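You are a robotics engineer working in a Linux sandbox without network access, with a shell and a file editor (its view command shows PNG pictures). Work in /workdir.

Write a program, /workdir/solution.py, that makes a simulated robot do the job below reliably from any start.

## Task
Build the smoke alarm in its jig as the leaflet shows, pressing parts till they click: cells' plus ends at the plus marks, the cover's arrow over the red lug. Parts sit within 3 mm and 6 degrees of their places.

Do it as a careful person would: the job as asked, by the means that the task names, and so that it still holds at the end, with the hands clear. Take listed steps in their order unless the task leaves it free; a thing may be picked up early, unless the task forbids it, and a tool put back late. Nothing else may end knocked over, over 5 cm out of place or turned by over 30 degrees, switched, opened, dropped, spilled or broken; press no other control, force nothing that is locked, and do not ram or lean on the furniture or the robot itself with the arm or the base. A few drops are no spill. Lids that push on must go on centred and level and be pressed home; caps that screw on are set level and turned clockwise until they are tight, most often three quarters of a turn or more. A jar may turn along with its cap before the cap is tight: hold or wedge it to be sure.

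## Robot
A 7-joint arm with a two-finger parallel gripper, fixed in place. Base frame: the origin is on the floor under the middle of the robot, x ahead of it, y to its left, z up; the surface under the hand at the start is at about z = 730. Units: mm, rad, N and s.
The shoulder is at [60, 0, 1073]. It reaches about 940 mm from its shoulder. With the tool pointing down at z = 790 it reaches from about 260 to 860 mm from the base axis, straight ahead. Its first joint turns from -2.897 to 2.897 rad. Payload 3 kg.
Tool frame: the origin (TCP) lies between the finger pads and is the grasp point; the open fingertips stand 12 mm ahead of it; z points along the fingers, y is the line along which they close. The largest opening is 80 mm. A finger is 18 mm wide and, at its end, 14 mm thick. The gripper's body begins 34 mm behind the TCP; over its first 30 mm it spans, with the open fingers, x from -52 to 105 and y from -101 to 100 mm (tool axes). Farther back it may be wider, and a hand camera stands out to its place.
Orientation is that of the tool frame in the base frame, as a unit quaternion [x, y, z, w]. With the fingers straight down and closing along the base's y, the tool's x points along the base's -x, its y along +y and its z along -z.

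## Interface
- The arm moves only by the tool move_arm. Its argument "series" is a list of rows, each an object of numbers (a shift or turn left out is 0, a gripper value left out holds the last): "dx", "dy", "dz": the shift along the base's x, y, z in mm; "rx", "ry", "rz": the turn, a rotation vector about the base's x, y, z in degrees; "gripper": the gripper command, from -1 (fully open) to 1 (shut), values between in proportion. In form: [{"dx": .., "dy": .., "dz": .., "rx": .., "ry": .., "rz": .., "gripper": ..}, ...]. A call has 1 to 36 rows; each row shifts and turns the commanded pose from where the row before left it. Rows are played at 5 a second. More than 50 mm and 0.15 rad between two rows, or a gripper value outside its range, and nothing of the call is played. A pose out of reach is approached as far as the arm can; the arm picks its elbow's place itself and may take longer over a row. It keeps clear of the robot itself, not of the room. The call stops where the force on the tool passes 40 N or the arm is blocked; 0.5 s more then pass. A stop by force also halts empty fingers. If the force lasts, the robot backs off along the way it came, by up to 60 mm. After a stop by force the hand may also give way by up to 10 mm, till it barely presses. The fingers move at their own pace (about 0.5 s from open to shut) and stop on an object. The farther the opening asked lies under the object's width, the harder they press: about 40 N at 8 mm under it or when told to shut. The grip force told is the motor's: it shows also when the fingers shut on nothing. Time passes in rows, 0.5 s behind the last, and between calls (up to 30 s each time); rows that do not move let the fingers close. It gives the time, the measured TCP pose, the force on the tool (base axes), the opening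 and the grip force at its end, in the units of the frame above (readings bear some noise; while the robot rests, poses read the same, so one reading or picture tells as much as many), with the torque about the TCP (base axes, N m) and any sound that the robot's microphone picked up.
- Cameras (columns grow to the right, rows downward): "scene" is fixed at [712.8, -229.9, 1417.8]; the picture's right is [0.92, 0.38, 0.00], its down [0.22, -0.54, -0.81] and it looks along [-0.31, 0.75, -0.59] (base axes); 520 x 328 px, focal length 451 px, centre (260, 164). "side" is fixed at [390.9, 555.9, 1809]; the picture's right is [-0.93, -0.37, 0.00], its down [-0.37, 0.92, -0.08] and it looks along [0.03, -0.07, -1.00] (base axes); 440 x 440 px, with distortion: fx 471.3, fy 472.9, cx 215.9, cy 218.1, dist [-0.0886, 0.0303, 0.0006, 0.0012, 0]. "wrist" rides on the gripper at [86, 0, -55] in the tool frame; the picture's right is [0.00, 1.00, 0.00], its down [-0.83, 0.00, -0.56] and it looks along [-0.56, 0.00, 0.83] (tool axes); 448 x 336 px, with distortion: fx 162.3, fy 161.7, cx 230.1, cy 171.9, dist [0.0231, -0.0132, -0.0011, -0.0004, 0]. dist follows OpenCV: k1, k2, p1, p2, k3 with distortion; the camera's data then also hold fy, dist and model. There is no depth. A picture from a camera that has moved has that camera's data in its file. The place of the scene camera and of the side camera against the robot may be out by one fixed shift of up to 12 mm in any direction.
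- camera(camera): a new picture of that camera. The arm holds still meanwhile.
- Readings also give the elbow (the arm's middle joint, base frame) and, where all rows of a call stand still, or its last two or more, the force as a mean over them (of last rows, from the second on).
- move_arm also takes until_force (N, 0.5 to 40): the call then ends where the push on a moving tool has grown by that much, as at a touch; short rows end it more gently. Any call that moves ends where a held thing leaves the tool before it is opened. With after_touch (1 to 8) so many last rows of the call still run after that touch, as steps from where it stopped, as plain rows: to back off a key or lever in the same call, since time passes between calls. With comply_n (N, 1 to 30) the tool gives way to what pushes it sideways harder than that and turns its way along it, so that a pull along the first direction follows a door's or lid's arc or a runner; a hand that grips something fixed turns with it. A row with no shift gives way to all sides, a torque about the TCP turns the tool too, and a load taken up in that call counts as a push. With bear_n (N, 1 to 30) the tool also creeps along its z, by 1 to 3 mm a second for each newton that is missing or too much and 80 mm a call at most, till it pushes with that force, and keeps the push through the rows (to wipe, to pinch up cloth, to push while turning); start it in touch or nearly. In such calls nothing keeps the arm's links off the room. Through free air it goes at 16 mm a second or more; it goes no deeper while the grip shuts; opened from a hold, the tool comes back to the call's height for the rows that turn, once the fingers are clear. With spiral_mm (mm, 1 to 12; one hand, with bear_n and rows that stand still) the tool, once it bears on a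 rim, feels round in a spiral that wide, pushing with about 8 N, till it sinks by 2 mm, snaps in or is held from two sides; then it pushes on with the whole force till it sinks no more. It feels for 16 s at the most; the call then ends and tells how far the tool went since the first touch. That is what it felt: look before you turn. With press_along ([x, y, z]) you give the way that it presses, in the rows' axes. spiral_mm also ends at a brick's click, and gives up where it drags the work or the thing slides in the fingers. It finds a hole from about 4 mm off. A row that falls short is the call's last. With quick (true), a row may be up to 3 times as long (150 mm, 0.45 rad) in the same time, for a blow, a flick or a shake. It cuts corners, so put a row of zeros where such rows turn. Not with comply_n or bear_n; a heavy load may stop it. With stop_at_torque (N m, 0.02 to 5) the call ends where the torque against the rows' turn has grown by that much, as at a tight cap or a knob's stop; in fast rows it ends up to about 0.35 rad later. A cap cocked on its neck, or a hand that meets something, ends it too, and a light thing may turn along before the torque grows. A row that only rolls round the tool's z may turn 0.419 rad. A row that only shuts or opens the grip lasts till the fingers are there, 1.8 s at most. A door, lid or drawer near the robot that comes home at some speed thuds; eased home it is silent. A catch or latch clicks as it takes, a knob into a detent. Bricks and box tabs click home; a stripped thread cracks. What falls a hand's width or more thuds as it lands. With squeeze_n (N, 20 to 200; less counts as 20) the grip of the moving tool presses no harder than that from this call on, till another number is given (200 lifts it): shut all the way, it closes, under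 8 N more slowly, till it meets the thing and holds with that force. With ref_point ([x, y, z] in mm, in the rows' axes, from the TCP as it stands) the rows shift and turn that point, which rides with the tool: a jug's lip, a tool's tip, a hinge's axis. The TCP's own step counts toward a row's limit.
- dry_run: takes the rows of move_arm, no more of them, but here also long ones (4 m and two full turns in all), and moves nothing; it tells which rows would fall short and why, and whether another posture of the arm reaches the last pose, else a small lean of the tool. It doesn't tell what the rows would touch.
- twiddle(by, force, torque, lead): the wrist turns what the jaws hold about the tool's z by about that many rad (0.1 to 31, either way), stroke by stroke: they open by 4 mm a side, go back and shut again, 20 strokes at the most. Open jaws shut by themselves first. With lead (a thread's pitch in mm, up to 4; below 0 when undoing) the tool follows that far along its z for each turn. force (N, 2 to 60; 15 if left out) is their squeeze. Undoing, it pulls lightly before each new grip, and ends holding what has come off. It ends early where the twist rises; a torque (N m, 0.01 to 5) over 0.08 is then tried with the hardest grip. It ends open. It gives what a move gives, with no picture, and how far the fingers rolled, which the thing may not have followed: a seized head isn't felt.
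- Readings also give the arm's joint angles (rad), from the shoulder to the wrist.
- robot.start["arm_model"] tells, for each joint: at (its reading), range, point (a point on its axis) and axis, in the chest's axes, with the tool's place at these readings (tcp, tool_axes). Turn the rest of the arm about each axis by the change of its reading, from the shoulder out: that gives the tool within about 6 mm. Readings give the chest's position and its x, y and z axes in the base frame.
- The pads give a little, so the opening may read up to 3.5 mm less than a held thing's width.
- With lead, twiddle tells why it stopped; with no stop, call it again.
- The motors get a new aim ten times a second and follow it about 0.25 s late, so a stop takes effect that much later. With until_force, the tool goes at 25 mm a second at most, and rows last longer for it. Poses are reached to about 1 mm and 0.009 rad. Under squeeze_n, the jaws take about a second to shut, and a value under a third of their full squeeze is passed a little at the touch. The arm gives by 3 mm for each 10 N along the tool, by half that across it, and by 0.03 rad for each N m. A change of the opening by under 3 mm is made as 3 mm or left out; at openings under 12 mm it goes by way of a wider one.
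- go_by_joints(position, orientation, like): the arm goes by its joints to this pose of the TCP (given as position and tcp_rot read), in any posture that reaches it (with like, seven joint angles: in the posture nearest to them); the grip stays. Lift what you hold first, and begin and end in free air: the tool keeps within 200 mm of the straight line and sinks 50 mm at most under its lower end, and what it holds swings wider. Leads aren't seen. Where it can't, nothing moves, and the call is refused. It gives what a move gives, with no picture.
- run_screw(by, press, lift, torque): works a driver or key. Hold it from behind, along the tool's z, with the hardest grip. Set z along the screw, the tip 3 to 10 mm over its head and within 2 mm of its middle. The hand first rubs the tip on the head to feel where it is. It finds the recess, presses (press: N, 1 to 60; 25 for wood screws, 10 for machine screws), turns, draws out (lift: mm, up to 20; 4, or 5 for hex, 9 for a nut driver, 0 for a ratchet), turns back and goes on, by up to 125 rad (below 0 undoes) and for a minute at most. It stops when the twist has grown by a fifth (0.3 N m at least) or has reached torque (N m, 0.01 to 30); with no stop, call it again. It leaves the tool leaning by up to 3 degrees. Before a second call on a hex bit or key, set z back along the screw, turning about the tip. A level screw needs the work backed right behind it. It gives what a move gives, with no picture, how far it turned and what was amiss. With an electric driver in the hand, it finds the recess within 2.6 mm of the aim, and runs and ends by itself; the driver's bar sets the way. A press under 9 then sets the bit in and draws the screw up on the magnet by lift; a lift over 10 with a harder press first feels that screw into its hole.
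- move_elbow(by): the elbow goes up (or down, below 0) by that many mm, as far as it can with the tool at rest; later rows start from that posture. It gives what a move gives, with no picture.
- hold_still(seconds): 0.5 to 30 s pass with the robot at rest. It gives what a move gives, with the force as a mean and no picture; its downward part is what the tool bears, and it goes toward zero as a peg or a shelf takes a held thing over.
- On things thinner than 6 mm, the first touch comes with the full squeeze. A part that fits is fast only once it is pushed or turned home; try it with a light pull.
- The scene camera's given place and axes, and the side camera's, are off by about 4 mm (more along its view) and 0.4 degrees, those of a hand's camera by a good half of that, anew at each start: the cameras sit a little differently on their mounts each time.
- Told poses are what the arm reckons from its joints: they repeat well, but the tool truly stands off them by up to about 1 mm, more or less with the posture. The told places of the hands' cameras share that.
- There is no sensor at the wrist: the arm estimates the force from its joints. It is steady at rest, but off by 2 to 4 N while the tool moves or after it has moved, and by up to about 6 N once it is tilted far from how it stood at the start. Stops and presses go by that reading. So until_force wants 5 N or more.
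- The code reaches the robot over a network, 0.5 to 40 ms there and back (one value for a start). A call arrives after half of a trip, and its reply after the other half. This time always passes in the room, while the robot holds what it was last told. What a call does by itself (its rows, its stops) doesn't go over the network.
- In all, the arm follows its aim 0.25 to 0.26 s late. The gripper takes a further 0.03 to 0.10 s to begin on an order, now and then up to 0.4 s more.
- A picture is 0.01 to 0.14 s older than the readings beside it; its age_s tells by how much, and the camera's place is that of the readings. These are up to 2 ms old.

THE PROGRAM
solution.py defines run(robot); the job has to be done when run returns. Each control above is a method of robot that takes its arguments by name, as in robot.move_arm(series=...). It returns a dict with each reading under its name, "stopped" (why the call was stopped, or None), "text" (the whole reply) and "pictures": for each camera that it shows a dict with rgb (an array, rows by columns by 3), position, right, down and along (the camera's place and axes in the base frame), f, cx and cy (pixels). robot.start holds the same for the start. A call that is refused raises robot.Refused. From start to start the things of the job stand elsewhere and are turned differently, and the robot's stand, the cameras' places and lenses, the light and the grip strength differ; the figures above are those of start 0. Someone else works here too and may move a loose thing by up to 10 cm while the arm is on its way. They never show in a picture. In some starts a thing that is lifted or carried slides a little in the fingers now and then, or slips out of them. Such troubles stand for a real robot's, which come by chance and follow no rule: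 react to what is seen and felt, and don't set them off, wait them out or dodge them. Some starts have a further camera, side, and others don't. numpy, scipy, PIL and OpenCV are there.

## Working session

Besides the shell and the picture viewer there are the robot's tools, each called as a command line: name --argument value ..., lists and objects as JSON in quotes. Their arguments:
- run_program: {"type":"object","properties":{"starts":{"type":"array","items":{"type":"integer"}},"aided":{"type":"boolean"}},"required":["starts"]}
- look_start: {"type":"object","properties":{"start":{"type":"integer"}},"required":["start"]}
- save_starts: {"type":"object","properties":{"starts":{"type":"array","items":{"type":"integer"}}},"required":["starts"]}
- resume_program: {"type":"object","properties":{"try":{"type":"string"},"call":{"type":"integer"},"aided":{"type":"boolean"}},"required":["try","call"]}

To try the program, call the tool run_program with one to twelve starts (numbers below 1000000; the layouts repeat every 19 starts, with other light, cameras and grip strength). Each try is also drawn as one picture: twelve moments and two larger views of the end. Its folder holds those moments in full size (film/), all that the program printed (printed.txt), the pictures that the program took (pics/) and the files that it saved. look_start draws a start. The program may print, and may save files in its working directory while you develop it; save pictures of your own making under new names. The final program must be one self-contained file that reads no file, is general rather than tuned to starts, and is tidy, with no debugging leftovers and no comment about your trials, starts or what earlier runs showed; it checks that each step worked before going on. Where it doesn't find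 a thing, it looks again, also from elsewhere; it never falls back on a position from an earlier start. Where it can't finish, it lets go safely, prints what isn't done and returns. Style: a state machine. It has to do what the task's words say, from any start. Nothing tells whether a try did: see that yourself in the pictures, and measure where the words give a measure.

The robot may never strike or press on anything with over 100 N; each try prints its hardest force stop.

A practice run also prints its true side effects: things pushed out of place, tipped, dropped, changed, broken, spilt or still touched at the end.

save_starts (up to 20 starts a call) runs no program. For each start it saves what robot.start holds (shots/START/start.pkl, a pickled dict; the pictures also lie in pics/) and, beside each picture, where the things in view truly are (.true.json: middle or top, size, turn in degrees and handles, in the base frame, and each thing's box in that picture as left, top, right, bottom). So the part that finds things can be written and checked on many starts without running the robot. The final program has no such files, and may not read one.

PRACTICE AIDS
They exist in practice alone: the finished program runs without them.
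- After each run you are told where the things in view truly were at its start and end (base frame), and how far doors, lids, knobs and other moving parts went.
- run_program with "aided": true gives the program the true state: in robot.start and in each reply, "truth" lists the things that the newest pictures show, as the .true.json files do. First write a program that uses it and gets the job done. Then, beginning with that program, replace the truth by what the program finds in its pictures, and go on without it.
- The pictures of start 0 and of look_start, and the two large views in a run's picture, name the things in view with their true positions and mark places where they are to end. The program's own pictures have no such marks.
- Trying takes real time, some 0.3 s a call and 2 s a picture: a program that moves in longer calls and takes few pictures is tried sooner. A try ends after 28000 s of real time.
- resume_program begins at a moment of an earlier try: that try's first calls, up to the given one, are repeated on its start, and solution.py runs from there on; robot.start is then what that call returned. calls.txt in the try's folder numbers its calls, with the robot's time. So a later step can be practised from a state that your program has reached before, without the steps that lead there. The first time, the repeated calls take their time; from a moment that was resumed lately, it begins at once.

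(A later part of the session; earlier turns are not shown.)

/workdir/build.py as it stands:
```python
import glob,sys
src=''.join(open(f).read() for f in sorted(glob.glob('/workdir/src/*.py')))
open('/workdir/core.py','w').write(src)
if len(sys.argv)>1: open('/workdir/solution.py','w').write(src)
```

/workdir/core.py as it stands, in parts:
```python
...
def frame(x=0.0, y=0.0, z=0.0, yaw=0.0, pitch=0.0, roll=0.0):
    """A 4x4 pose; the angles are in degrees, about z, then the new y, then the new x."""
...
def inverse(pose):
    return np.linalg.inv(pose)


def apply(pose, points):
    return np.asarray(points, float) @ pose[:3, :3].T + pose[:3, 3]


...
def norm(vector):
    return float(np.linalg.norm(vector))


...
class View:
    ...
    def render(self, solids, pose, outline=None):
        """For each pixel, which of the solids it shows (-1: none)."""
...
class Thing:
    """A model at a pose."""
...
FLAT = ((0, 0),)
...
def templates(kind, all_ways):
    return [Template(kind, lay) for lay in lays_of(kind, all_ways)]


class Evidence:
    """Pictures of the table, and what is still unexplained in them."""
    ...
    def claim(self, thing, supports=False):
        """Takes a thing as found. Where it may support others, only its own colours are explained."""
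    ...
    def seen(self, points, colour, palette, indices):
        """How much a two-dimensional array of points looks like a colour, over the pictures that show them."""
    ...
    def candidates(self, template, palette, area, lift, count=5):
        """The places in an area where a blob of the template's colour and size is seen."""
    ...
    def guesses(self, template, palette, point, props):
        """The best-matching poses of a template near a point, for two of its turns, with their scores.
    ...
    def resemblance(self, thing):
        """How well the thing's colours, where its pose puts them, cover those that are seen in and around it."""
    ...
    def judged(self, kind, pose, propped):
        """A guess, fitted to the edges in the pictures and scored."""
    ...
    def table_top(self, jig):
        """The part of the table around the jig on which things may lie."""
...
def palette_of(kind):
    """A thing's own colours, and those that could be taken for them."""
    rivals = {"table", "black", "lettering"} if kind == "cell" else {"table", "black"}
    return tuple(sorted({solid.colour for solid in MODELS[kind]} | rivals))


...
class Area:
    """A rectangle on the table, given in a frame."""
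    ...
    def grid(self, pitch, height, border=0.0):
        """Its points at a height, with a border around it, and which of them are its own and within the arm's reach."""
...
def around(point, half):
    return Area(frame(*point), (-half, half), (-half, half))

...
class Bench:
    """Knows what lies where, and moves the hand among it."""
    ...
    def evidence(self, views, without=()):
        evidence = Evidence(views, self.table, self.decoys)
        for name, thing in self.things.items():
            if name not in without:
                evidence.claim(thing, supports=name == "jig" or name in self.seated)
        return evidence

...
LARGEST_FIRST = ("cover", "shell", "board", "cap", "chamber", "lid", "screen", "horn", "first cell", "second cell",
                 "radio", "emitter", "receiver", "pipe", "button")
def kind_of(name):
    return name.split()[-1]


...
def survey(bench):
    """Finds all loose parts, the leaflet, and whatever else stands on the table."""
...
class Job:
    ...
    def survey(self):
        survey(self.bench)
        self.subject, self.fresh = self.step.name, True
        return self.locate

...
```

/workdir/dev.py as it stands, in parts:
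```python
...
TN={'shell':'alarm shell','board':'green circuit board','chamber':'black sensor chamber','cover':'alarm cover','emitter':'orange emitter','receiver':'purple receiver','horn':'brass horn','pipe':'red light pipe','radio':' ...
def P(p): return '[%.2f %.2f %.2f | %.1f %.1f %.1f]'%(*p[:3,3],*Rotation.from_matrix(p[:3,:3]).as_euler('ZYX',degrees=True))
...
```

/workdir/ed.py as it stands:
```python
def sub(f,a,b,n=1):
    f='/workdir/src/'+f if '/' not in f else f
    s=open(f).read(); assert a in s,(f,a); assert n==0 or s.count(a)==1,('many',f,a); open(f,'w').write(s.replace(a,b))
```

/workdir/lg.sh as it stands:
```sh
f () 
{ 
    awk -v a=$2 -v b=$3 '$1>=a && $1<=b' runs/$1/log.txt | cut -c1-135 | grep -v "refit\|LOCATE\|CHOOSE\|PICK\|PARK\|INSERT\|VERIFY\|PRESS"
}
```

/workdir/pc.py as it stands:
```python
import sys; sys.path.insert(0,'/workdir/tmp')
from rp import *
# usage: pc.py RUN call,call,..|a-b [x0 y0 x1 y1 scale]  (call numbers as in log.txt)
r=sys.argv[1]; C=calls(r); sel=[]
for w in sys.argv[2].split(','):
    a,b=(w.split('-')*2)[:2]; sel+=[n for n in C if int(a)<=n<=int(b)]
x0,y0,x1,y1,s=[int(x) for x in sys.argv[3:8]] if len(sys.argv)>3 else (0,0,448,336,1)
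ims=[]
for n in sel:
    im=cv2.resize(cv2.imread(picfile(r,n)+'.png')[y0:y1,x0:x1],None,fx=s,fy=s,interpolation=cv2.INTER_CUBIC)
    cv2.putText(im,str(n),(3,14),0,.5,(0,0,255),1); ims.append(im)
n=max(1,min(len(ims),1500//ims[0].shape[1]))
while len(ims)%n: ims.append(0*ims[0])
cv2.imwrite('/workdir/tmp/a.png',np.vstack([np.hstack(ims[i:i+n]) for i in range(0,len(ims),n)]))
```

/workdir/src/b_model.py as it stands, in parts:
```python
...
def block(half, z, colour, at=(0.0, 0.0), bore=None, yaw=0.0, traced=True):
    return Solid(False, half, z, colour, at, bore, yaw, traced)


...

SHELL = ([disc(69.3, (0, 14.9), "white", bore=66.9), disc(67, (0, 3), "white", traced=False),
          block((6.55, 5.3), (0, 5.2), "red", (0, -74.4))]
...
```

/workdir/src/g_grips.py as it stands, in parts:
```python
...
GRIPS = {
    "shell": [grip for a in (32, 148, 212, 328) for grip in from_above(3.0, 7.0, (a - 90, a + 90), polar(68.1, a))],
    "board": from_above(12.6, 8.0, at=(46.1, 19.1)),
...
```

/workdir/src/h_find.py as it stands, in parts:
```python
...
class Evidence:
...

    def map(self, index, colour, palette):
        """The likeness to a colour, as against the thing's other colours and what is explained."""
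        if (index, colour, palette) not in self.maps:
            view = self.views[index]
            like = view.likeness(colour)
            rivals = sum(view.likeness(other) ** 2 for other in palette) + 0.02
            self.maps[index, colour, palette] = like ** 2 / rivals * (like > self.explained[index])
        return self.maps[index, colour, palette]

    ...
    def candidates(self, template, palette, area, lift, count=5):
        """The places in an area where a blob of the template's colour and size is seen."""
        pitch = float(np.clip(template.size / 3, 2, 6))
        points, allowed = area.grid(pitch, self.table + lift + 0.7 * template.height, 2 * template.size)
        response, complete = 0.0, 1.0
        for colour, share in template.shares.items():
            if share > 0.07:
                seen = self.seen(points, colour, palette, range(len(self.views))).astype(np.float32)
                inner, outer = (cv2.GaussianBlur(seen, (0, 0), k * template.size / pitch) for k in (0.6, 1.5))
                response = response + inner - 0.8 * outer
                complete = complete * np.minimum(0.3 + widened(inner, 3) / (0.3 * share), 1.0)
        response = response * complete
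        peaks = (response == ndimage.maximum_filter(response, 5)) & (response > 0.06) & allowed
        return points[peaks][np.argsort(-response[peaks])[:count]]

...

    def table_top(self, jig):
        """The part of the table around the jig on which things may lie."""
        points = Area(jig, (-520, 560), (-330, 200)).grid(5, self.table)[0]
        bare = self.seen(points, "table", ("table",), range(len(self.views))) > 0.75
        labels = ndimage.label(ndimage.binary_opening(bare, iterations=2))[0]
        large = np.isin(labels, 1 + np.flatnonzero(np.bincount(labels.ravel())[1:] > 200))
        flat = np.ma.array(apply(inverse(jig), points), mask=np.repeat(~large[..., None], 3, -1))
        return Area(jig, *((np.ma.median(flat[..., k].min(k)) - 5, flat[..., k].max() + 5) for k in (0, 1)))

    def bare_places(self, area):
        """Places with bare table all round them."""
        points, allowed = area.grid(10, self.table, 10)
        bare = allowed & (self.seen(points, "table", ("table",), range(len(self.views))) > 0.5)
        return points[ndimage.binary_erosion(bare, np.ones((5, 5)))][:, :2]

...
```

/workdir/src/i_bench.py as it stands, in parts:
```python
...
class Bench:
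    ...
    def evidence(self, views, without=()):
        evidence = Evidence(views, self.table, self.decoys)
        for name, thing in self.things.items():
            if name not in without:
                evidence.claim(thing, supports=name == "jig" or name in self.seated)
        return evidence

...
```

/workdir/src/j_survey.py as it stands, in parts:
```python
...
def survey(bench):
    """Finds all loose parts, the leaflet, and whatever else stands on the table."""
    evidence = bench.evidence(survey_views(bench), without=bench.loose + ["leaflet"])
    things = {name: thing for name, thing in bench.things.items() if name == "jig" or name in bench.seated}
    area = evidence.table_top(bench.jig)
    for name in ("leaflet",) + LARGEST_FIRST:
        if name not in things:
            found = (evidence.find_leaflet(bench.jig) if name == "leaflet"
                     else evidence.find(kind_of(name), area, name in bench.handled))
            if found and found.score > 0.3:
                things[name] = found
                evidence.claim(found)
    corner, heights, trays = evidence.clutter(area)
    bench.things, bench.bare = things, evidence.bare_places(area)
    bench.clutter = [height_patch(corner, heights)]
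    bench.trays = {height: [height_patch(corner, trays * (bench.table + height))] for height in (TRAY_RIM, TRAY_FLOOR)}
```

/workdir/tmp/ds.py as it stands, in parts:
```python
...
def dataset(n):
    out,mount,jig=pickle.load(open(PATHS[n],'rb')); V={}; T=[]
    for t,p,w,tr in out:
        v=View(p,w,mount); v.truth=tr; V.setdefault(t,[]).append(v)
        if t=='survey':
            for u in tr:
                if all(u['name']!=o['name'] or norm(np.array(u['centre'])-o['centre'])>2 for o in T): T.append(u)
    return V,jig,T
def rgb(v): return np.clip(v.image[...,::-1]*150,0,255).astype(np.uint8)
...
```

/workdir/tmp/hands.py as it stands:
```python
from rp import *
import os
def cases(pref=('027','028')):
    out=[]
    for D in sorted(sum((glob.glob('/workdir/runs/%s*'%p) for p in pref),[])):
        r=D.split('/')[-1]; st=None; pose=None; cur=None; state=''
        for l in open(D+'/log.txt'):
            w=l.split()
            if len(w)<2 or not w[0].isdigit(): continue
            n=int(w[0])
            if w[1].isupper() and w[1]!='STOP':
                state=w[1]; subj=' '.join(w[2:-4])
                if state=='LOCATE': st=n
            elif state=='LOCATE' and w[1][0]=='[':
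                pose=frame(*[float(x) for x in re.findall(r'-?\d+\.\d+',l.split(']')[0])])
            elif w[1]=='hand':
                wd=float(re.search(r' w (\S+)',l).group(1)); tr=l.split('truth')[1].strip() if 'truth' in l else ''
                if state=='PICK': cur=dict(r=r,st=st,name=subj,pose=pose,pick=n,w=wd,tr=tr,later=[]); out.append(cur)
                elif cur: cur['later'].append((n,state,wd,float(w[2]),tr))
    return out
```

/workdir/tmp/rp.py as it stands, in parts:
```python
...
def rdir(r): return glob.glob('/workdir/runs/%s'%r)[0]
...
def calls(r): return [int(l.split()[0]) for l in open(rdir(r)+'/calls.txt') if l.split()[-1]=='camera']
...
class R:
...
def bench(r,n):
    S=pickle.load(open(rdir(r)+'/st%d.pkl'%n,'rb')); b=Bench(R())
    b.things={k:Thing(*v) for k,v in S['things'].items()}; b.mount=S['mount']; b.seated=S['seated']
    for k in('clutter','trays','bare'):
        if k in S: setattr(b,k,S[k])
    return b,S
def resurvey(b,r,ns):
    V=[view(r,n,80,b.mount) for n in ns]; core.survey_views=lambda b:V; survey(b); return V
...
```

View /workdir/tmp/a.png

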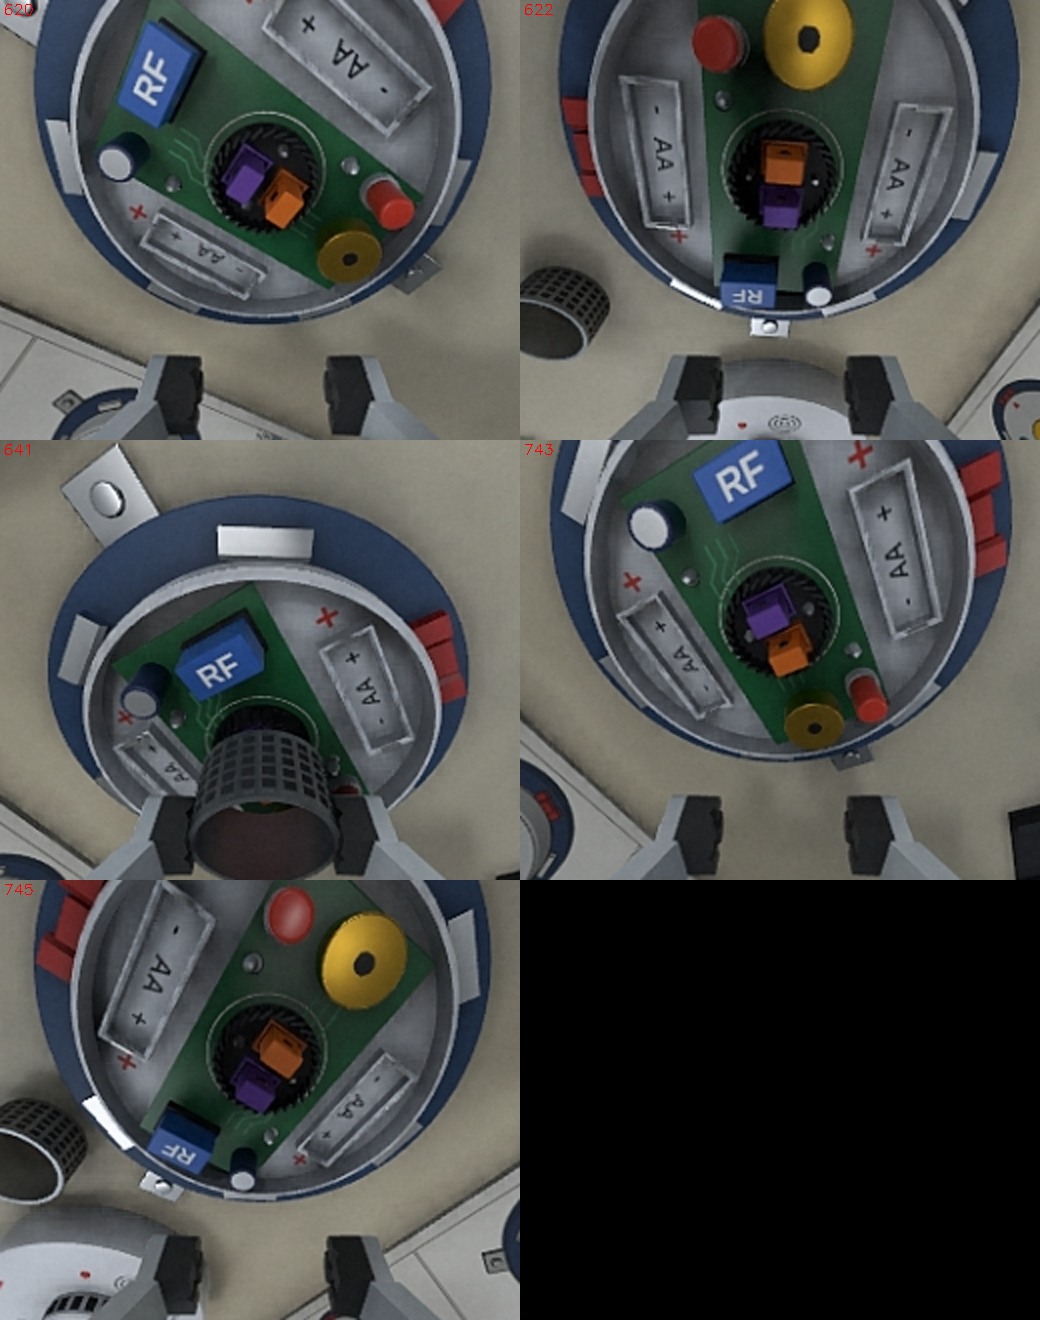

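```bash
cd /workdir && . ./lg.sh; f 028_start49 19 36; f 028_start49 103 210; python3 pc.py 028_start49 154-175
```

```text
19 SURVEY shell t27 p8 q3 0.2
35    board 0.60 chamber 0.34 second cell 0.39 missing []
103    verify shell 0.94 [-0.27 -0.23 0.10 | 0.9 -0.2 0.4] truth d[-3.3 -2.9  0.3] yaw -44.0 tilt 0 z[740.0, 756.0]
103 >> shell: seated
103 SURVEY board t142 p32 q3 -0.3
119    chamber 0.33 second cell 0.57 missing []
125    [225.31 514.34 737.90 | 49.9 -4.6 6.3] 0.63 truth d[ 0.7 -1.2  0.3] yaw 50.0 tilt 8 z[730.0, 764.0]
125    lean None w 12.6
132    moved False 0.73 0.74 truth d[ 0.7 -1.2  0.3] yaw 50.0 tilt 8 z[730.0, 764.0]
133    feel False z 764.1 dz 5.9 F [-2.  1.  0.]
136    hand 0.76 [ 0.2  0.1 -0.3] [-0.6 -0.2 -0.5] w 11.8 truth d[ 0.9 -0.9  0.1] yaw 50.0 tilt 8 z[730.0, 764.0]
139    hand 0.70 [-0.1  0.1  0.2] [ 0.1 -0.2  0.1] w 11.8 truth d[ 0.   0.4 -1. ] yaw -46.0 tilt 0 z[766.0, 785.0]
146    feel True z 768.9 dz -0.0 F [-1.  1.  1.]
154    verify board 0.75 [0.00 0.25 0.39 | -0.1 -0.1 -0.2] truth d[-0.1  0.4 -0.9] yaw -45.0 tilt 0 z[748.0, 767.0]
154 >> board: seated
154 SURVEY chamber t217 p48 q3 0.0
170    chamber 0.34 second cell 0.56 missing []
174 SEARCH chamber t250 p58 q3 -0.3
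196    [180.30 653.81 730.20 | -40.8 0.0 0.0] 0.76 truth d[0.7 0.2 0.2] yaw -41.0 tilt 0 z[730.0, 740.0]
196    lean None w 39.3
204    moved False 0.78 0.74 truth d[0.7 0.2 0.2] yaw -41.0 tilt 0 z[730.0, 740.0]
205    feel True z 753.1 dz -15.8 F [-1.  1.  2.]
205 >> chamber: the fingers met something on the way down
205 RECOVER chamber t297 p70 q3 0.1
208 SURVEY chamber t300 p70 q3 0.1
```

View /workdir/tmp/a.png

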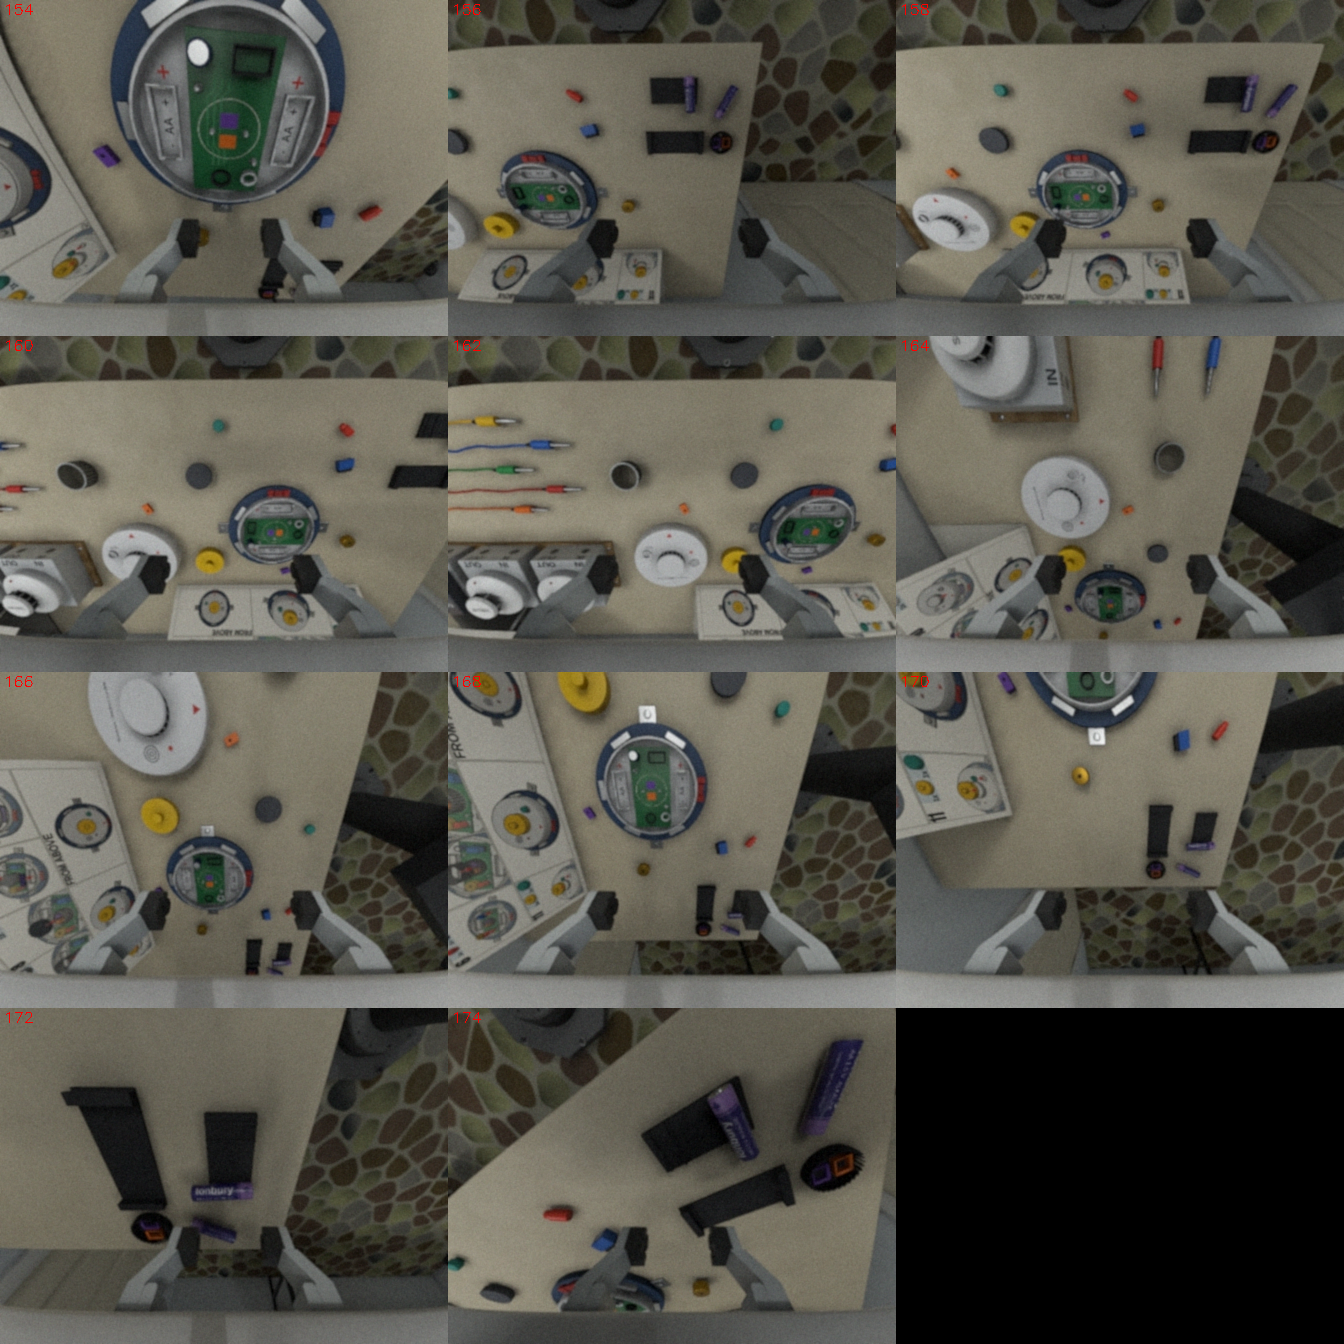

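```bash
cd /workdir/tmp && cat > t23.py <<'EOF'
from rp import *
b,S=bench('028_start49',154)
V=resurvey(b,'028_start49',range(156,171,2))
print(P(b.things['chamber'].pose),b.things['chamber'].score)
ev=b.evidence(V,without=b.loose)
for n in ('cover','cap'): ev.claim(b.things[n])
area=ev.table_top(b.jig); print(area.x,area.y, apply(inverse(b.jig),(180.3,653.8,730)))
T=templates('chamber',False)[0]; pal=palette_of('chamber'); print(T.shares,T.size)
pts=ev.candidates(T,pal,area,0); print(pts.round(0))
for p in pts:
    for s,pose in ev.guesses(T,pal,p,FLAT): print('  ',round(s,2),P(pose),round(ev.judged('chamber',pose,False).score,2))
t=ev.judged('chamber',frame(180.3,653.8,730.2,-40.8),False); print('true',t.score,ev.resemblance(t))
for s,pose in ev.guesses(T,pal,np.array([180.,654,737]),FLAT): print('  ',round(s,2),P(pose))
for c in ('black','orange','purple'):
    g=around((180,654,0),24).grid(4,737)[0]; print(c); print((ev.seen(g,c,pal,range(8))*9.9).astype(int)[2:10,2:10])
EOF
OMP_NUM_THREADS=1 python3 t23.py
```

```text
[192.76 529.70 730.20 | 120.2 0.0 0.0] 0.3416328470790882
(np.float64(-465.0000000000001), np.float64(560.0)) (np.float64(-244.9999999999999), np.float64(200.0000000000001)) [-3.24827070e+02 -9.99922821e+01 -2.00000000e-01]
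{np.str_('black'): np.float64(0.8282411230388109), np.str_('orange'): np.float64(0.08587943848059455), np.str_('purple'): np.float64(0.08587943848059455)} 19.633473257897354
[[203. 633. 737.]
 [186. 532. 737.]]
   0.28 [208.94 627.25 730.20 | -54.8 0.0 0.0] 0.33
   0.24 [203.65 629.22 730.20 | 60.2 0.0 0.0] 0.31
   0.36 [190.33 528.32 730.20 | 117.4 0.0 0.0] 0.34
   0.33 [191.29 530.06 730.20 | 176.1 0.0 0.0] 0.34
true 0.6422927013319211 0.5980958825680631
   0.47 [181.25 653.04 730.20 | -38.7 0.0 0.0]
   0.21 [183.35 651.42 730.20 | 167.6 0.0 0.0]
black
[[0 0 2 3 0 0 0 0]
 [0 8 6 0 0 0 0 0]
 [6 8 1 0 0 0 0 0]
 [9 8 0 0 0 0 0 0]
 [8 2 0 0 0 0 0 0]
 [5 0 0 0 0 0 0 0]
 [6 1 1 0 0 0 3 8]
 [9 5 0 0 0 1 9 8]]
orange
[[0 0 0 0 0 2 1 0]
 [0 0 0 0 3 8 6 1]
 [0 0 0 2 4 3 7 6]
 [0 0 0 0 3 1 3 7]
 [0 0 0 0 0 3 6 4]
 [0 0 0 0 0 0 2 0]
 [0 0 0 0 0 0 0 0]
 [0 0 0 0 0 0 0 0]]
purple
[[0 0 0 0 0 0 0 0]
 [0 0 0 0 0 0 0 0]
 [0 0 0 0 0 0 0 0]
 [0 0 2 0 0 0 0 0]
 [0 3 7 4 0 0 0 0]
 [1 4 3 5 5 0 0 0]
 [0 2 2 2 8 6 0 0]
 [0 0 2 6 8 3 0 0]]
```

```bash
cd /workdir/tmp && cat t6.py ds.py | head -70
```

```text
from ds import *
import time
from multiprocessing import Pool
ORDER=['cover','shell','board','cap','chamber','lid','screen','horn','cell','cell','radio','emitter','receiver','pipe','button']
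def err(t,T):
    c=[u for u in T if u['name']==TN.get(t.kind)]
    if not c: return None
    u=min(c,key=lambda u:norm(np.array(u['centre'])-t.centre)); d=norm((np.array(u['centre'])-t.centre)[:2])
    if t.kind in('cover','shell','board','chamber'): a=wrap(heading(t.pose[:3,0])-u['yaw'])
    elif t.kind in('cell','pipe'): a=wrap(heading(t.pose[:3,2])-u['yaw'])
    elif t.kind in TWO_WAY: a=wrap(heading(t.pose[:3,2])-u['yaw']-180)
    else: a=0
    return d,a
def one(n):
    V,jig,T=dataset(n); t0=time.time(); E=Evidence(V['survey'],jig[2,3]); E.claim(Thing('jig',jig),True)
    L=E.find_leaflet(jig); E.claim(L); u=[t for t in T if t['name']=='leaflet'][0]
    s='%d L %.2f %s %.1f|'%(n,L.score,apply(inverse(jig),L.centre-u['centre']+jig[:3,3])[:2].round(),heading(L.pose[:3,0])-u['yaw']); out={'leaflet':L}
    R=[]; A=E.table_top(jig); s='%d %d %d'%(n,A.x[0],A.y[0])
    for k in ORDER:
        t=E.find(k,A)
        if t is None: s+=' %s NONE'%k; continue
        E.claim(t); e=err(t,T); out[k+'2'*(k in out)]=t; R.append((k,t.parts,e))
        if e is None: s+=' %s %.2f %s'%(k[:2],t.score,apply(inverse(jig),t.centre)[:2].round().astype(int))
        elif e[0]>(8 if k=='shell' else 5) or (abs(e[1])>10 and k not in('emitter','receiver')) or t.score<.5: s+=' %s(%.2f %.2f d%.0f a%.0f)'%(k,*t.parts,*e)
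    pickle.dump({k:(t.kind,t.pose,t.score) for k,t in out.items()},open(f'/workdir/tmp/found{n}.pkl','wb'))
    return s+' t%.0f'%(time.time()-t0),R
if __name__=='__main__':
    A={}
    with Pool(2) as p:
        for s,R in p.imap(one,[int(x) for x in sys.argv[1:]] or sorted(PATHS)):
            print(s)
            for k,pp,e in R: A.setdefault(k,[]).append(pp)
    print(' '.join('%s %.2f/%.2f'%(k,*np.median(v,0)) for k,v in A.items()))
import sys; sys.path.insert(0,'/workdir')
from dev import *
PATHS={int(p.split('start')[1].split('/')[0]):p for p in glob.glob('/workdir/runs/02[345]_start*/data.pkl')}
def dataset(n):
    out,mount,jig=pickle.load(open(PATHS[n],'rb')); V={}; T=[]
    for t,p,w,tr in out:
        v=View(p,w,mount); v.truth=tr; V.setdefault(t,[]).append(v)
        if t=='survey':
            for u in tr:
                if all(u['name']!=o['name'] or norm(np.array(u['centre'])-o['centre'])>2 for o in T): T.append(u)
    return V,jig,T
def rgb(v): return np.clip(v.image[...,::-1]*150,0,255).astype(np.uint8)
if __name__=='__main__':
    ims=[]
    for n in sorted(PATHS):
        V,jig,T=dataset(n); L=[t for t in T if t['name']=='leaflet']
        print(n,P(jig),len(V['scan']),(V['survey'][0].mount-CAMERA_MOUNT)[:3,3].round(1),L and (apply(inverse(jig),L[0]['centre']).round(1),round(L[0]['yaw']-heading(jig[:3,0]),1)),len(T))
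        if n in(29,35): ims+=[rgb(v)[:290] for v in V['survey']]
    sheet(ims,4)
```

```bash
cd /workdir && python3 - <<'EOF'
from ed import sub
sub('h_find.py','response = response + inner - 0.8 * outer','response = response + (inner - 0.8 * outer) / math.sqrt(share)')
EOF
python3 build.py; cd tmp; cat > t24.py <<'EOF'
# survey regression: datasets 02[345] with truth, and first surveys of whole runs against the first close look
from hands import *
import ds
from multiprocessing import Pool
from dev import TN
def one(x):
    if isinstance(x,int):
        V,jig,T=ds.dataset(x); b=Bench(R()); b.things={'jig':Thing('jig',jig)}; core.survey_views=lambda b:V['survey']; survey(b)
        ref={k:[np.array(u['centre']) for u in T if u['name']==TN[kind_of(k)]] for k in LARGEST_FIRST}
    else:
        n=min(int(f.split('/st')[-1][:-4]) for f in glob.glob(rdir(x)+'/st*.pkl')); b,S=bench(x,n)
        resurvey(b,x,[c for c in calls(x) if c>n][:8]); ref={}
        for c in cases((x,)):
            if c['name'] not in ref: ref[c['name']]=[Thing(kind_of(c['name']),c['pose']).centre]
        ref['first cell']=ref['second cell']=ref.get('first cell',[])+ref.get('second cell',[]) if 'second cell' in ref else []
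    s=str(x)
    for k in LARGEST_FIRST:
        t=b.things.get(k)
        if t is None: s+=' | %s NONE'%k; continue
        d=min([norm((t.centre-c)[:2]) for c in ref.get(k,[])],default=0)
        if d>9 or t.score<.47: s+=' | %s %.2f d%.0f'%(k,t.score,d)
    return s
if __name__=='__main__':
    X=sys.argv[1:] or sorted(ds.PATHS)+[d.split('/')[-1] for d in sorted(glob.glob('/workdir/runs/02[78]*'))]
    with Pool(2) as p:
        for s in p.imap(one,X):
            if '|' in s: print(s,flush=True)
EOF
time OMP_NUM_THREADS=1 python3 t24.py
```

```text
19 | second cell 0.42 d6
28 | shell 0.58 d769 | board NONE
33 | radio 0.38 d6
37 | screen NONE
027_start40 | shell 0.85 d67
027_start41 | chamber 0.70 d68
027_start42 | chamber 0.56 d82 | second cell NONE
028_start43 | emitter 0.81 d58
028_start44 | chamber 0.63 d96
real	1m55.368s
user	3m42.223s
sys	0m1.102s
```

```bash
cd /workdir/tmp; cat > t25.py <<'EOF'
from hands import *
import ds
from dev import TN
for x,k in ((28,'shell'),(37,'screen')):
    V,jig,T=ds.dataset(x); b=Bench(R()); b.things={'jig':Thing('jig',jig)}; core.survey_views=lambda b:V['survey']; survey(b)
    print(x,[(u['name'],apply(inverse(jig),u['centre']).round()) for u in T if u['name'] in(TN[k],TN['board'])], k in b.things and apply(inverse(jig),b.things[k].centre).round())
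    ev=b.evidence(V['survey'],without=b.loose); A=ev.table_top(jig); print(A.x,A.y)
    for n in LARGEST_FIRST[:LARGEST_FIRST.index(k)]: ev.claim(b.things[n])
    tp=templates(k,False)[0]; print(tp.shares); print(apply(inverse(jig),ev.candidates(tp,palette_of(k),A,0,9)).round())
    ims=[ds.rgb(v) for v in V['survey']]
    if x==28: im0=ims[:3]
    else: cv2.imwrite('a.png',np.vstack([np.hstack(im0),np.hstack(ims[1:4])]))
EOF
OMP_NUM_THREADS=1 python3 t25.py
```

```text
28 [('alarm shell', array([-292.,   14.,    8.])), ('green circuit board', array([-333., -160.,    9.]))] [472. 106.   8.]
(np.float64(-285.0), np.float64(560.0000000000001)) (np.float64(-245.0), np.float64(200.0))
{np.str_('red'): np.float64(0.008865830432783871), np.str_('white'): np.float64(0.9911341695672161)}
[[482. 120.  10.]]
37 [('green circuit board', array([-131., -102.,    9.])), ('insect screen', array([  63., -204.,   13.]))] False
(np.float64(-375.00000000000006), np.float64(559.9999999999999)) (np.float64(-245.00000000000006), np.float64(200.0))
{np.str_('mesh'): np.float64(0.8099808061420346), np.str_('rim'): np.float64(0.19001919385796545)}
[[ 414.   58.   19.]
 [  48. -230.   19.]
 [ 168. -242.   19.]
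 [ -72. -236.   19.]
 [-150. -242.   19.]
 [-228. -134.   19.]
 [ 516. -158.   19.]
 [ -66.  -38.   19.]
 [ -90.   -8.   19.]]
```

View /workdir/tmp/a.png

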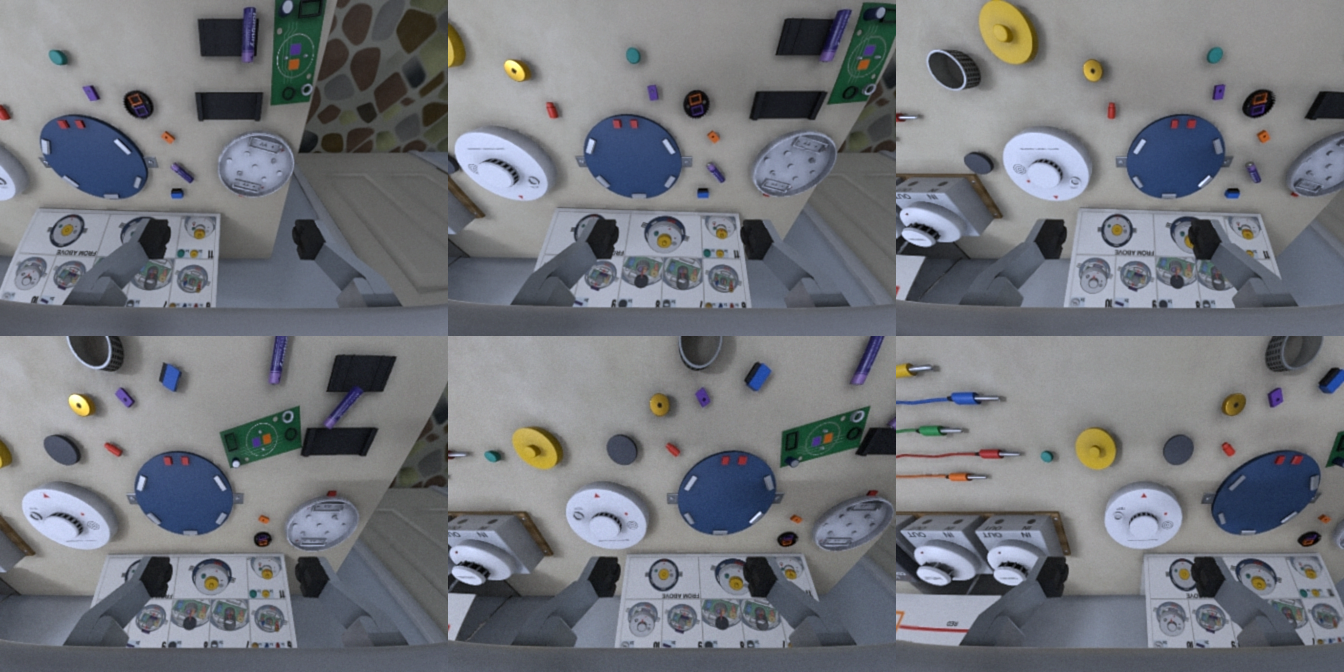

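```bash
cd /workdir/tmp; cat > t26.py <<'EOF'
from hands import *
import ds
from dev import TN
ims=[]
for x in sorted(ds.PATHS,key=lambda x:x%19):
    V,jig,T=ds.dataset(x); ev=Evidence(V['survey'],jig[2,3])
    points = Area(jig, (-520, 560), (-330, 200)).grid(5, ev.table)[0]
    bare = ev.seen(points, "table", ("table",), range(8)) > 0.75
    labels = ndimage.label(ndimage.binary_opening(bare, iterations=2))[0]
    large = np.isin(labels, 1 + np.flatnonzero(np.bincount(labels.ravel())[1:] > 200))
    flat = np.ma.array(apply(inverse(jig), points), mask=np.repeat(~large[..., None], 3, -1))
    L=np.array([apply(inverse(jig),u['centre']) for u in T if u['name']!='leaflet'])
    print(x%19,P(jig)[:34],[np.percentile(flat[...,k].min(k).compressed(),(10,25,50,75)).round().astype(int).tolist() for k in (0,1)],'parts',L.min(0)[:2].round(),L.max(0)[:2].round())
    im=(large.T[::-1]*200).astype(np.uint8); cv2.putText(im,str(x%19),(2,12),0,.4,255); ims.append(np.pad(im,2,constant_values=100))
ims.append(0*ims[0]); cv2.imwrite('a.png',np.vstack([np.hstack(ims[i:i+5]) for i in range(0,20,5)]))
EOF
OMP_NUM_THREADS=1 python3 t26.py
```

```text
0 [446.16 530.88 730.60 | -45.0 0.0  [[-520, -514, -370, -370], [-240, -240, -240, -210]] parts [-329. -214.] [449.  69.]Traceback (most recent call last):
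  File "/workdir/tmp/t26.py", line 14, in <module>
    im=(large.T[::-1]*200).astype(np.uint8); cv2.putText(im,str(x%19),(2,12),0,.4,255); ims.append(np.pad(im,2,constant_values=100))
                                             ~~~~~~~~~~~^^^^^^^^^^^^^^^^^^^^^^^^^^^^^^
cv2.error: OpenCV(4.12.0) :-1: error: (-5:Bad argument) in function 'putText'
> Overload resolution failed:
>  - Layout of the output array img is incompatible with cv::Mat
>  - Expected Ptr<cv::UMat> for argument 'img'
```

View /workdir/tmp/a.png

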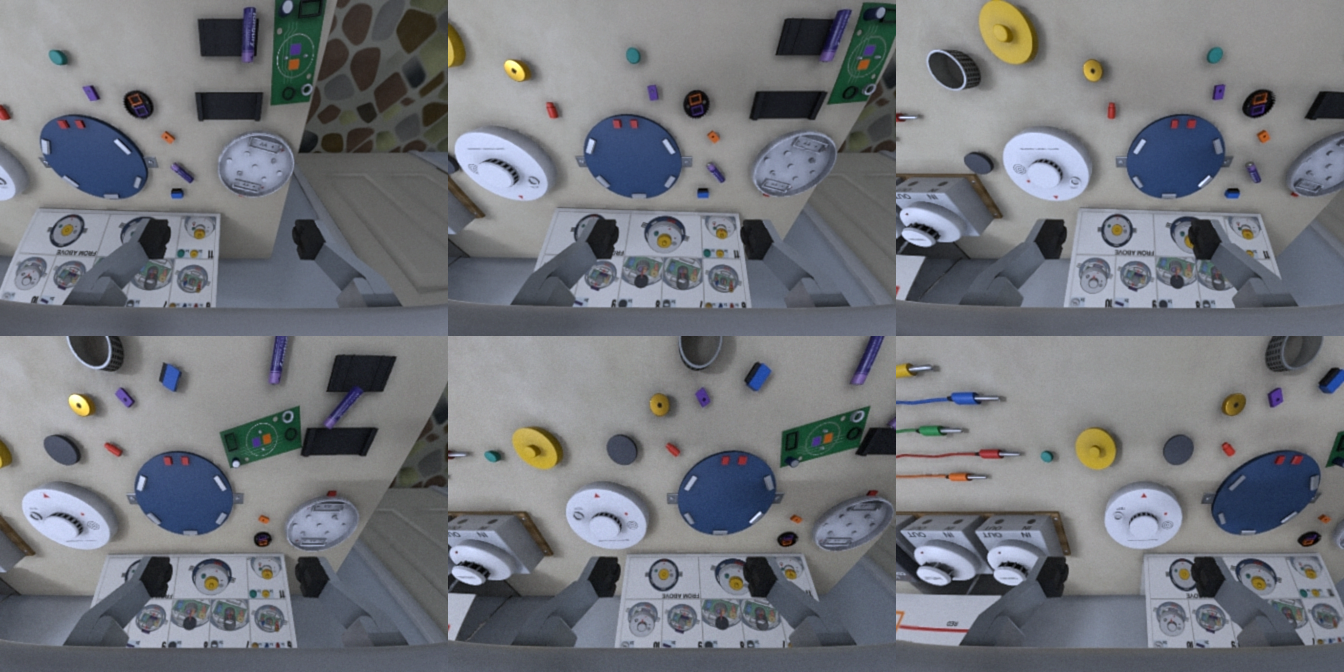

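```bash
cd /workdir/tmp; sed -i 's/\.astype(np.uint8); cv2.putText/.astype(np.uint8).copy(); cv2.putText/' t26.py; OMP_NUM_THREADS=1 python3 t26.py
```

```text
0 [446.16 530.88 730.60 | -45.0 0.0  [[-520, -514, -370, -370], [-240, -240, -240, -210]] parts [-329. -214.] [449.  69.]
1 [516.43 389.58 730.40 | -45.0 0.0  [[-520, -375, -370, -365], [-240, -240, -235, -210]] parts [-344. -214.] [450.  85.]
2 [445.45 530.58 729.90 | -45.1 0.0  [[-520, -455, -370, -365], [-240, -240, -240, -215]] parts [-304. -213.] [449.  51.]
3 [552.54 494.57 729.80 | -45.0 0.0  [[-520, -380, -370, -365], [-240, -240, -235, -222]] parts [-322. -209.] [448.  54.]
4 [480.09 495.60 730.00 | -45.1 0.0  [[-520, -515, -370, -370], [-240, -240, -235, -205]] parts [-315. -211.] [450.  98.]
5 [482.40 493.91 729.20 | -45.2 0.0  [[-520, -505, -370, -365], [-240, -235, -235, -210]] parts [-317. -220.] [448.  69.]
6 [540.20 9.18 730.00 | -90.0 0.0 0. [[-520, -394, -370, -361], [-240, -240, -240, -226]] parts [-327. -197.] [448. 115.]
7 [516.88 529.45 730.00 | -45.0 0.0  [[-520, -390, -370, -365], [-240, -240, -240, -235]] parts [-289. -197.] [448.  92.]
8 [482.01 353.59 730.10 | -45.1 0.0  [[-520, -500, -370, -365], [-240, -240, -240, -220]] parts [-343. -233.] [448.  60.]
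9 [374.92 459.14 730.10 | -44.9 0.0  [[-520, -510, -280, -225], [-240, -240, -240, -215]] parts [-333. -183.] [448.  74.]
10 [447.07 458.58 729.20 | -45.0 0.0  [[-520, -509, -370, -365], [-240, -240, -235, -230]] parts [-342. -193.] [447.  26.]
11 [480.57 493.93 730.80 | -45.5 0.0  [[-520, -515, -370, -370], [-240, -240, -235, -210]] parts [-324. -180.] [449. 111.]
12 [409.26 495.40 729.90 | -45.0 0.0  [[-520, -515, -370, -370], [-240, -240, -240, -215]] parts [-310. -214.] [450. 118.]
13 [444.32 460.08 730.30 | -44.9 0.0  [[-520, -514, -370, -370], [-240, -240, -240, -235]] parts [-314. -193.] [450. 134.]
14 [410.06 495.52 730.00 | -45.0 0.0  [[-520, -515, -370, -360], [-240, -240, -235, -215]] parts [-307. -230.] [449.  93.]
15 [516.80 388.63 730.30 | -45.0 0.0  [[-520, -510, -370, -365], [-240, -240, -238, -215]] parts [-318. -203.] [449. 120.]
16 [373.97 458.25 729.60 | -45.2 0.0  [[-520, -514, -375, -370], [-240, -240, -240, -219]] parts [-305. -196.] [449. 117.]
17 [410.73 494.63 729.90 | -44.9 0.0  [[-520, -510, -370, -365], [-240, -240, -235, -210]] parts [-319. -212.] [448.  85.]
18 [550.94 423.06 730.10 | -45.0 0.0  [[-520, -375, -370, -365], [-240, -240, -240, -215]] parts [-269. -204.] [448. 106.]
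```

View /workdir/tmp/a.png

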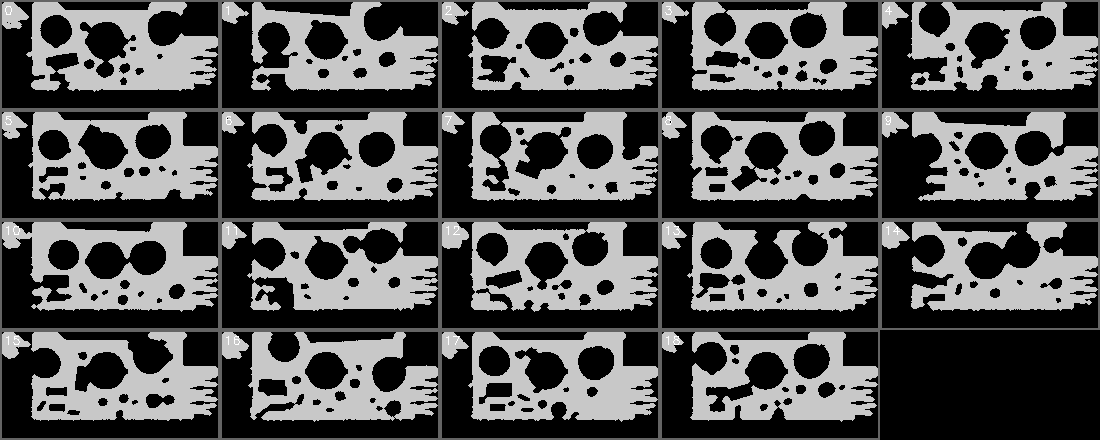

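```bash
cd /workdir && python3 - <<'EOF'
from ed import sub
import re
s=open('src/h_find.py').read()
a=s.index('    def table_top(self, jig):'); b=s.index('    def bare_places(self, area):')
open('src/h_find.py','w').write(s[:a]+s[b:])
sub('h_find.py','''    def map(self, index, colour, palette):''','''    def ignore(self, solids, pose):
        for view, explained in zip(self.views, self.explained):
            explained[view.render(solids, pose) >= 0] = 1.0

    def map(self, index, colour, palette):''')
sub('b_model.py','''SHELL = (''','''# The table top around the jig, which is screwed to it, and the floor beyond its two open edges.
TABLE_X, TABLE_Y = (-372.0, 560.0), (-242.0, 200.0)
FLOOR = [block((900, 2000), (-1, 0), "black", (TABLE_X[0] - 905, 0)), block((2000, 900), (-1, 0), "black", (0, TABLE_Y[0] - 905))]

SHELL = (''')
sub('i_bench.py','''        evidence = Evidence(views, self.table, self.decoys)
''','''        evidence = Evidence(views, self.table, self.decoys)
        evidence.ignore(FLOOR, self.jig)
''')
sub('j_survey.py','area = evidence.table_top(bench.jig)','area = Area(bench.jig, TABLE_X, TABLE_Y)')
sub('g_grips.py','(32, 148, 212, 328)','(30, 150, 210, 330)')
EOF
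python3 build.py; cd tmp; time OMP_NUM_THREADS=1 python3 t24.py
```

```text
23 | second cell 0.45 d3
33 | radio 0.35 d5
027_start40 | shell 0.85 d67
027_start41 | chamber 0.70 d68
027_start42 | chamber 0.56 d82 | second cell 0.39 d0 | receiver NONE
028_start43 | emitter 0.81 d58
028_start44 | chamber 0.64 d96
real	1m56.115s
user	3m42.915s
sys	0m1.251s
```

```bash
cd /workdir/tmp; cat > t25.py <<'EOF'
from hands import *
x='027_start42'; n=min(int(f.split('/st')[-1][:-4]) for f in glob.glob(rdir(x)+'/st*.pkl')); b,S=bench(x,n)
V=resurvey(b,x,[c for c in calls(x) if c>n][:8]); print([c for c in calls(x) if c>n][:8])
for k,t in b.things.items(): print(k,apply(inverse(b.jig),t.centre).round(),round(t.score,2),end='; ')
for c in cases((x,)): print(c['name'],c['st'],apply(inverse(b.jig),c['pose'][:3,3]).round(),end='; ')
EOF
OMP_NUM_THREADS=1 python3 t25.py; cd ..; grep -n "missing" runs/027_start42/log.txt | head -4; python3 pc.py 027_start42 23,25,35,37 0 0 448 300 2 
```

```text
[21, 23, 25, 27, 30, 32, 34, 36]
jig [0. 0. 8.] 1.0; cover [-249.  -29.   22.] 0.79; shell [ 250. -103.    8.] 0.9; board [287. 118.  14.] 0.56; cap [-21. 200.  14.] 0.93; chamber [175.  28.   5.] 0.56; lid [-205.  170.    6.] 0.97; screen [ 46. 115.  13.] 0.79; horn [315. 191.   8.] 0.79; first cell [128. 150.   7.] 0.48; second cell [-88. -31.   7.] 0.39; radio [-190.  108.    6.] 0.72; emitter [-104.  135.    4.] 0.76; pipe [129.  86.   5.] 0.91; button [-310.  113.    6.] 0.83; shell 36 [ 251. -103.    0.]; board 73 [288. 117.  12.]; chamber 160 [215. 100.   9.]; chamber 228 [229. 178.   9.]; chamber 269 [275. 100.   9.]; 4:36    board 0.56 first cell 0.49 second cell 0.34 missing []
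39:129    first cell 0.51 second cell 0.41 missing []
49:160    first cell 0.49 second cell 0.41 missing []
70:195    first cell 0.42 second cell 0.40 missing []
```

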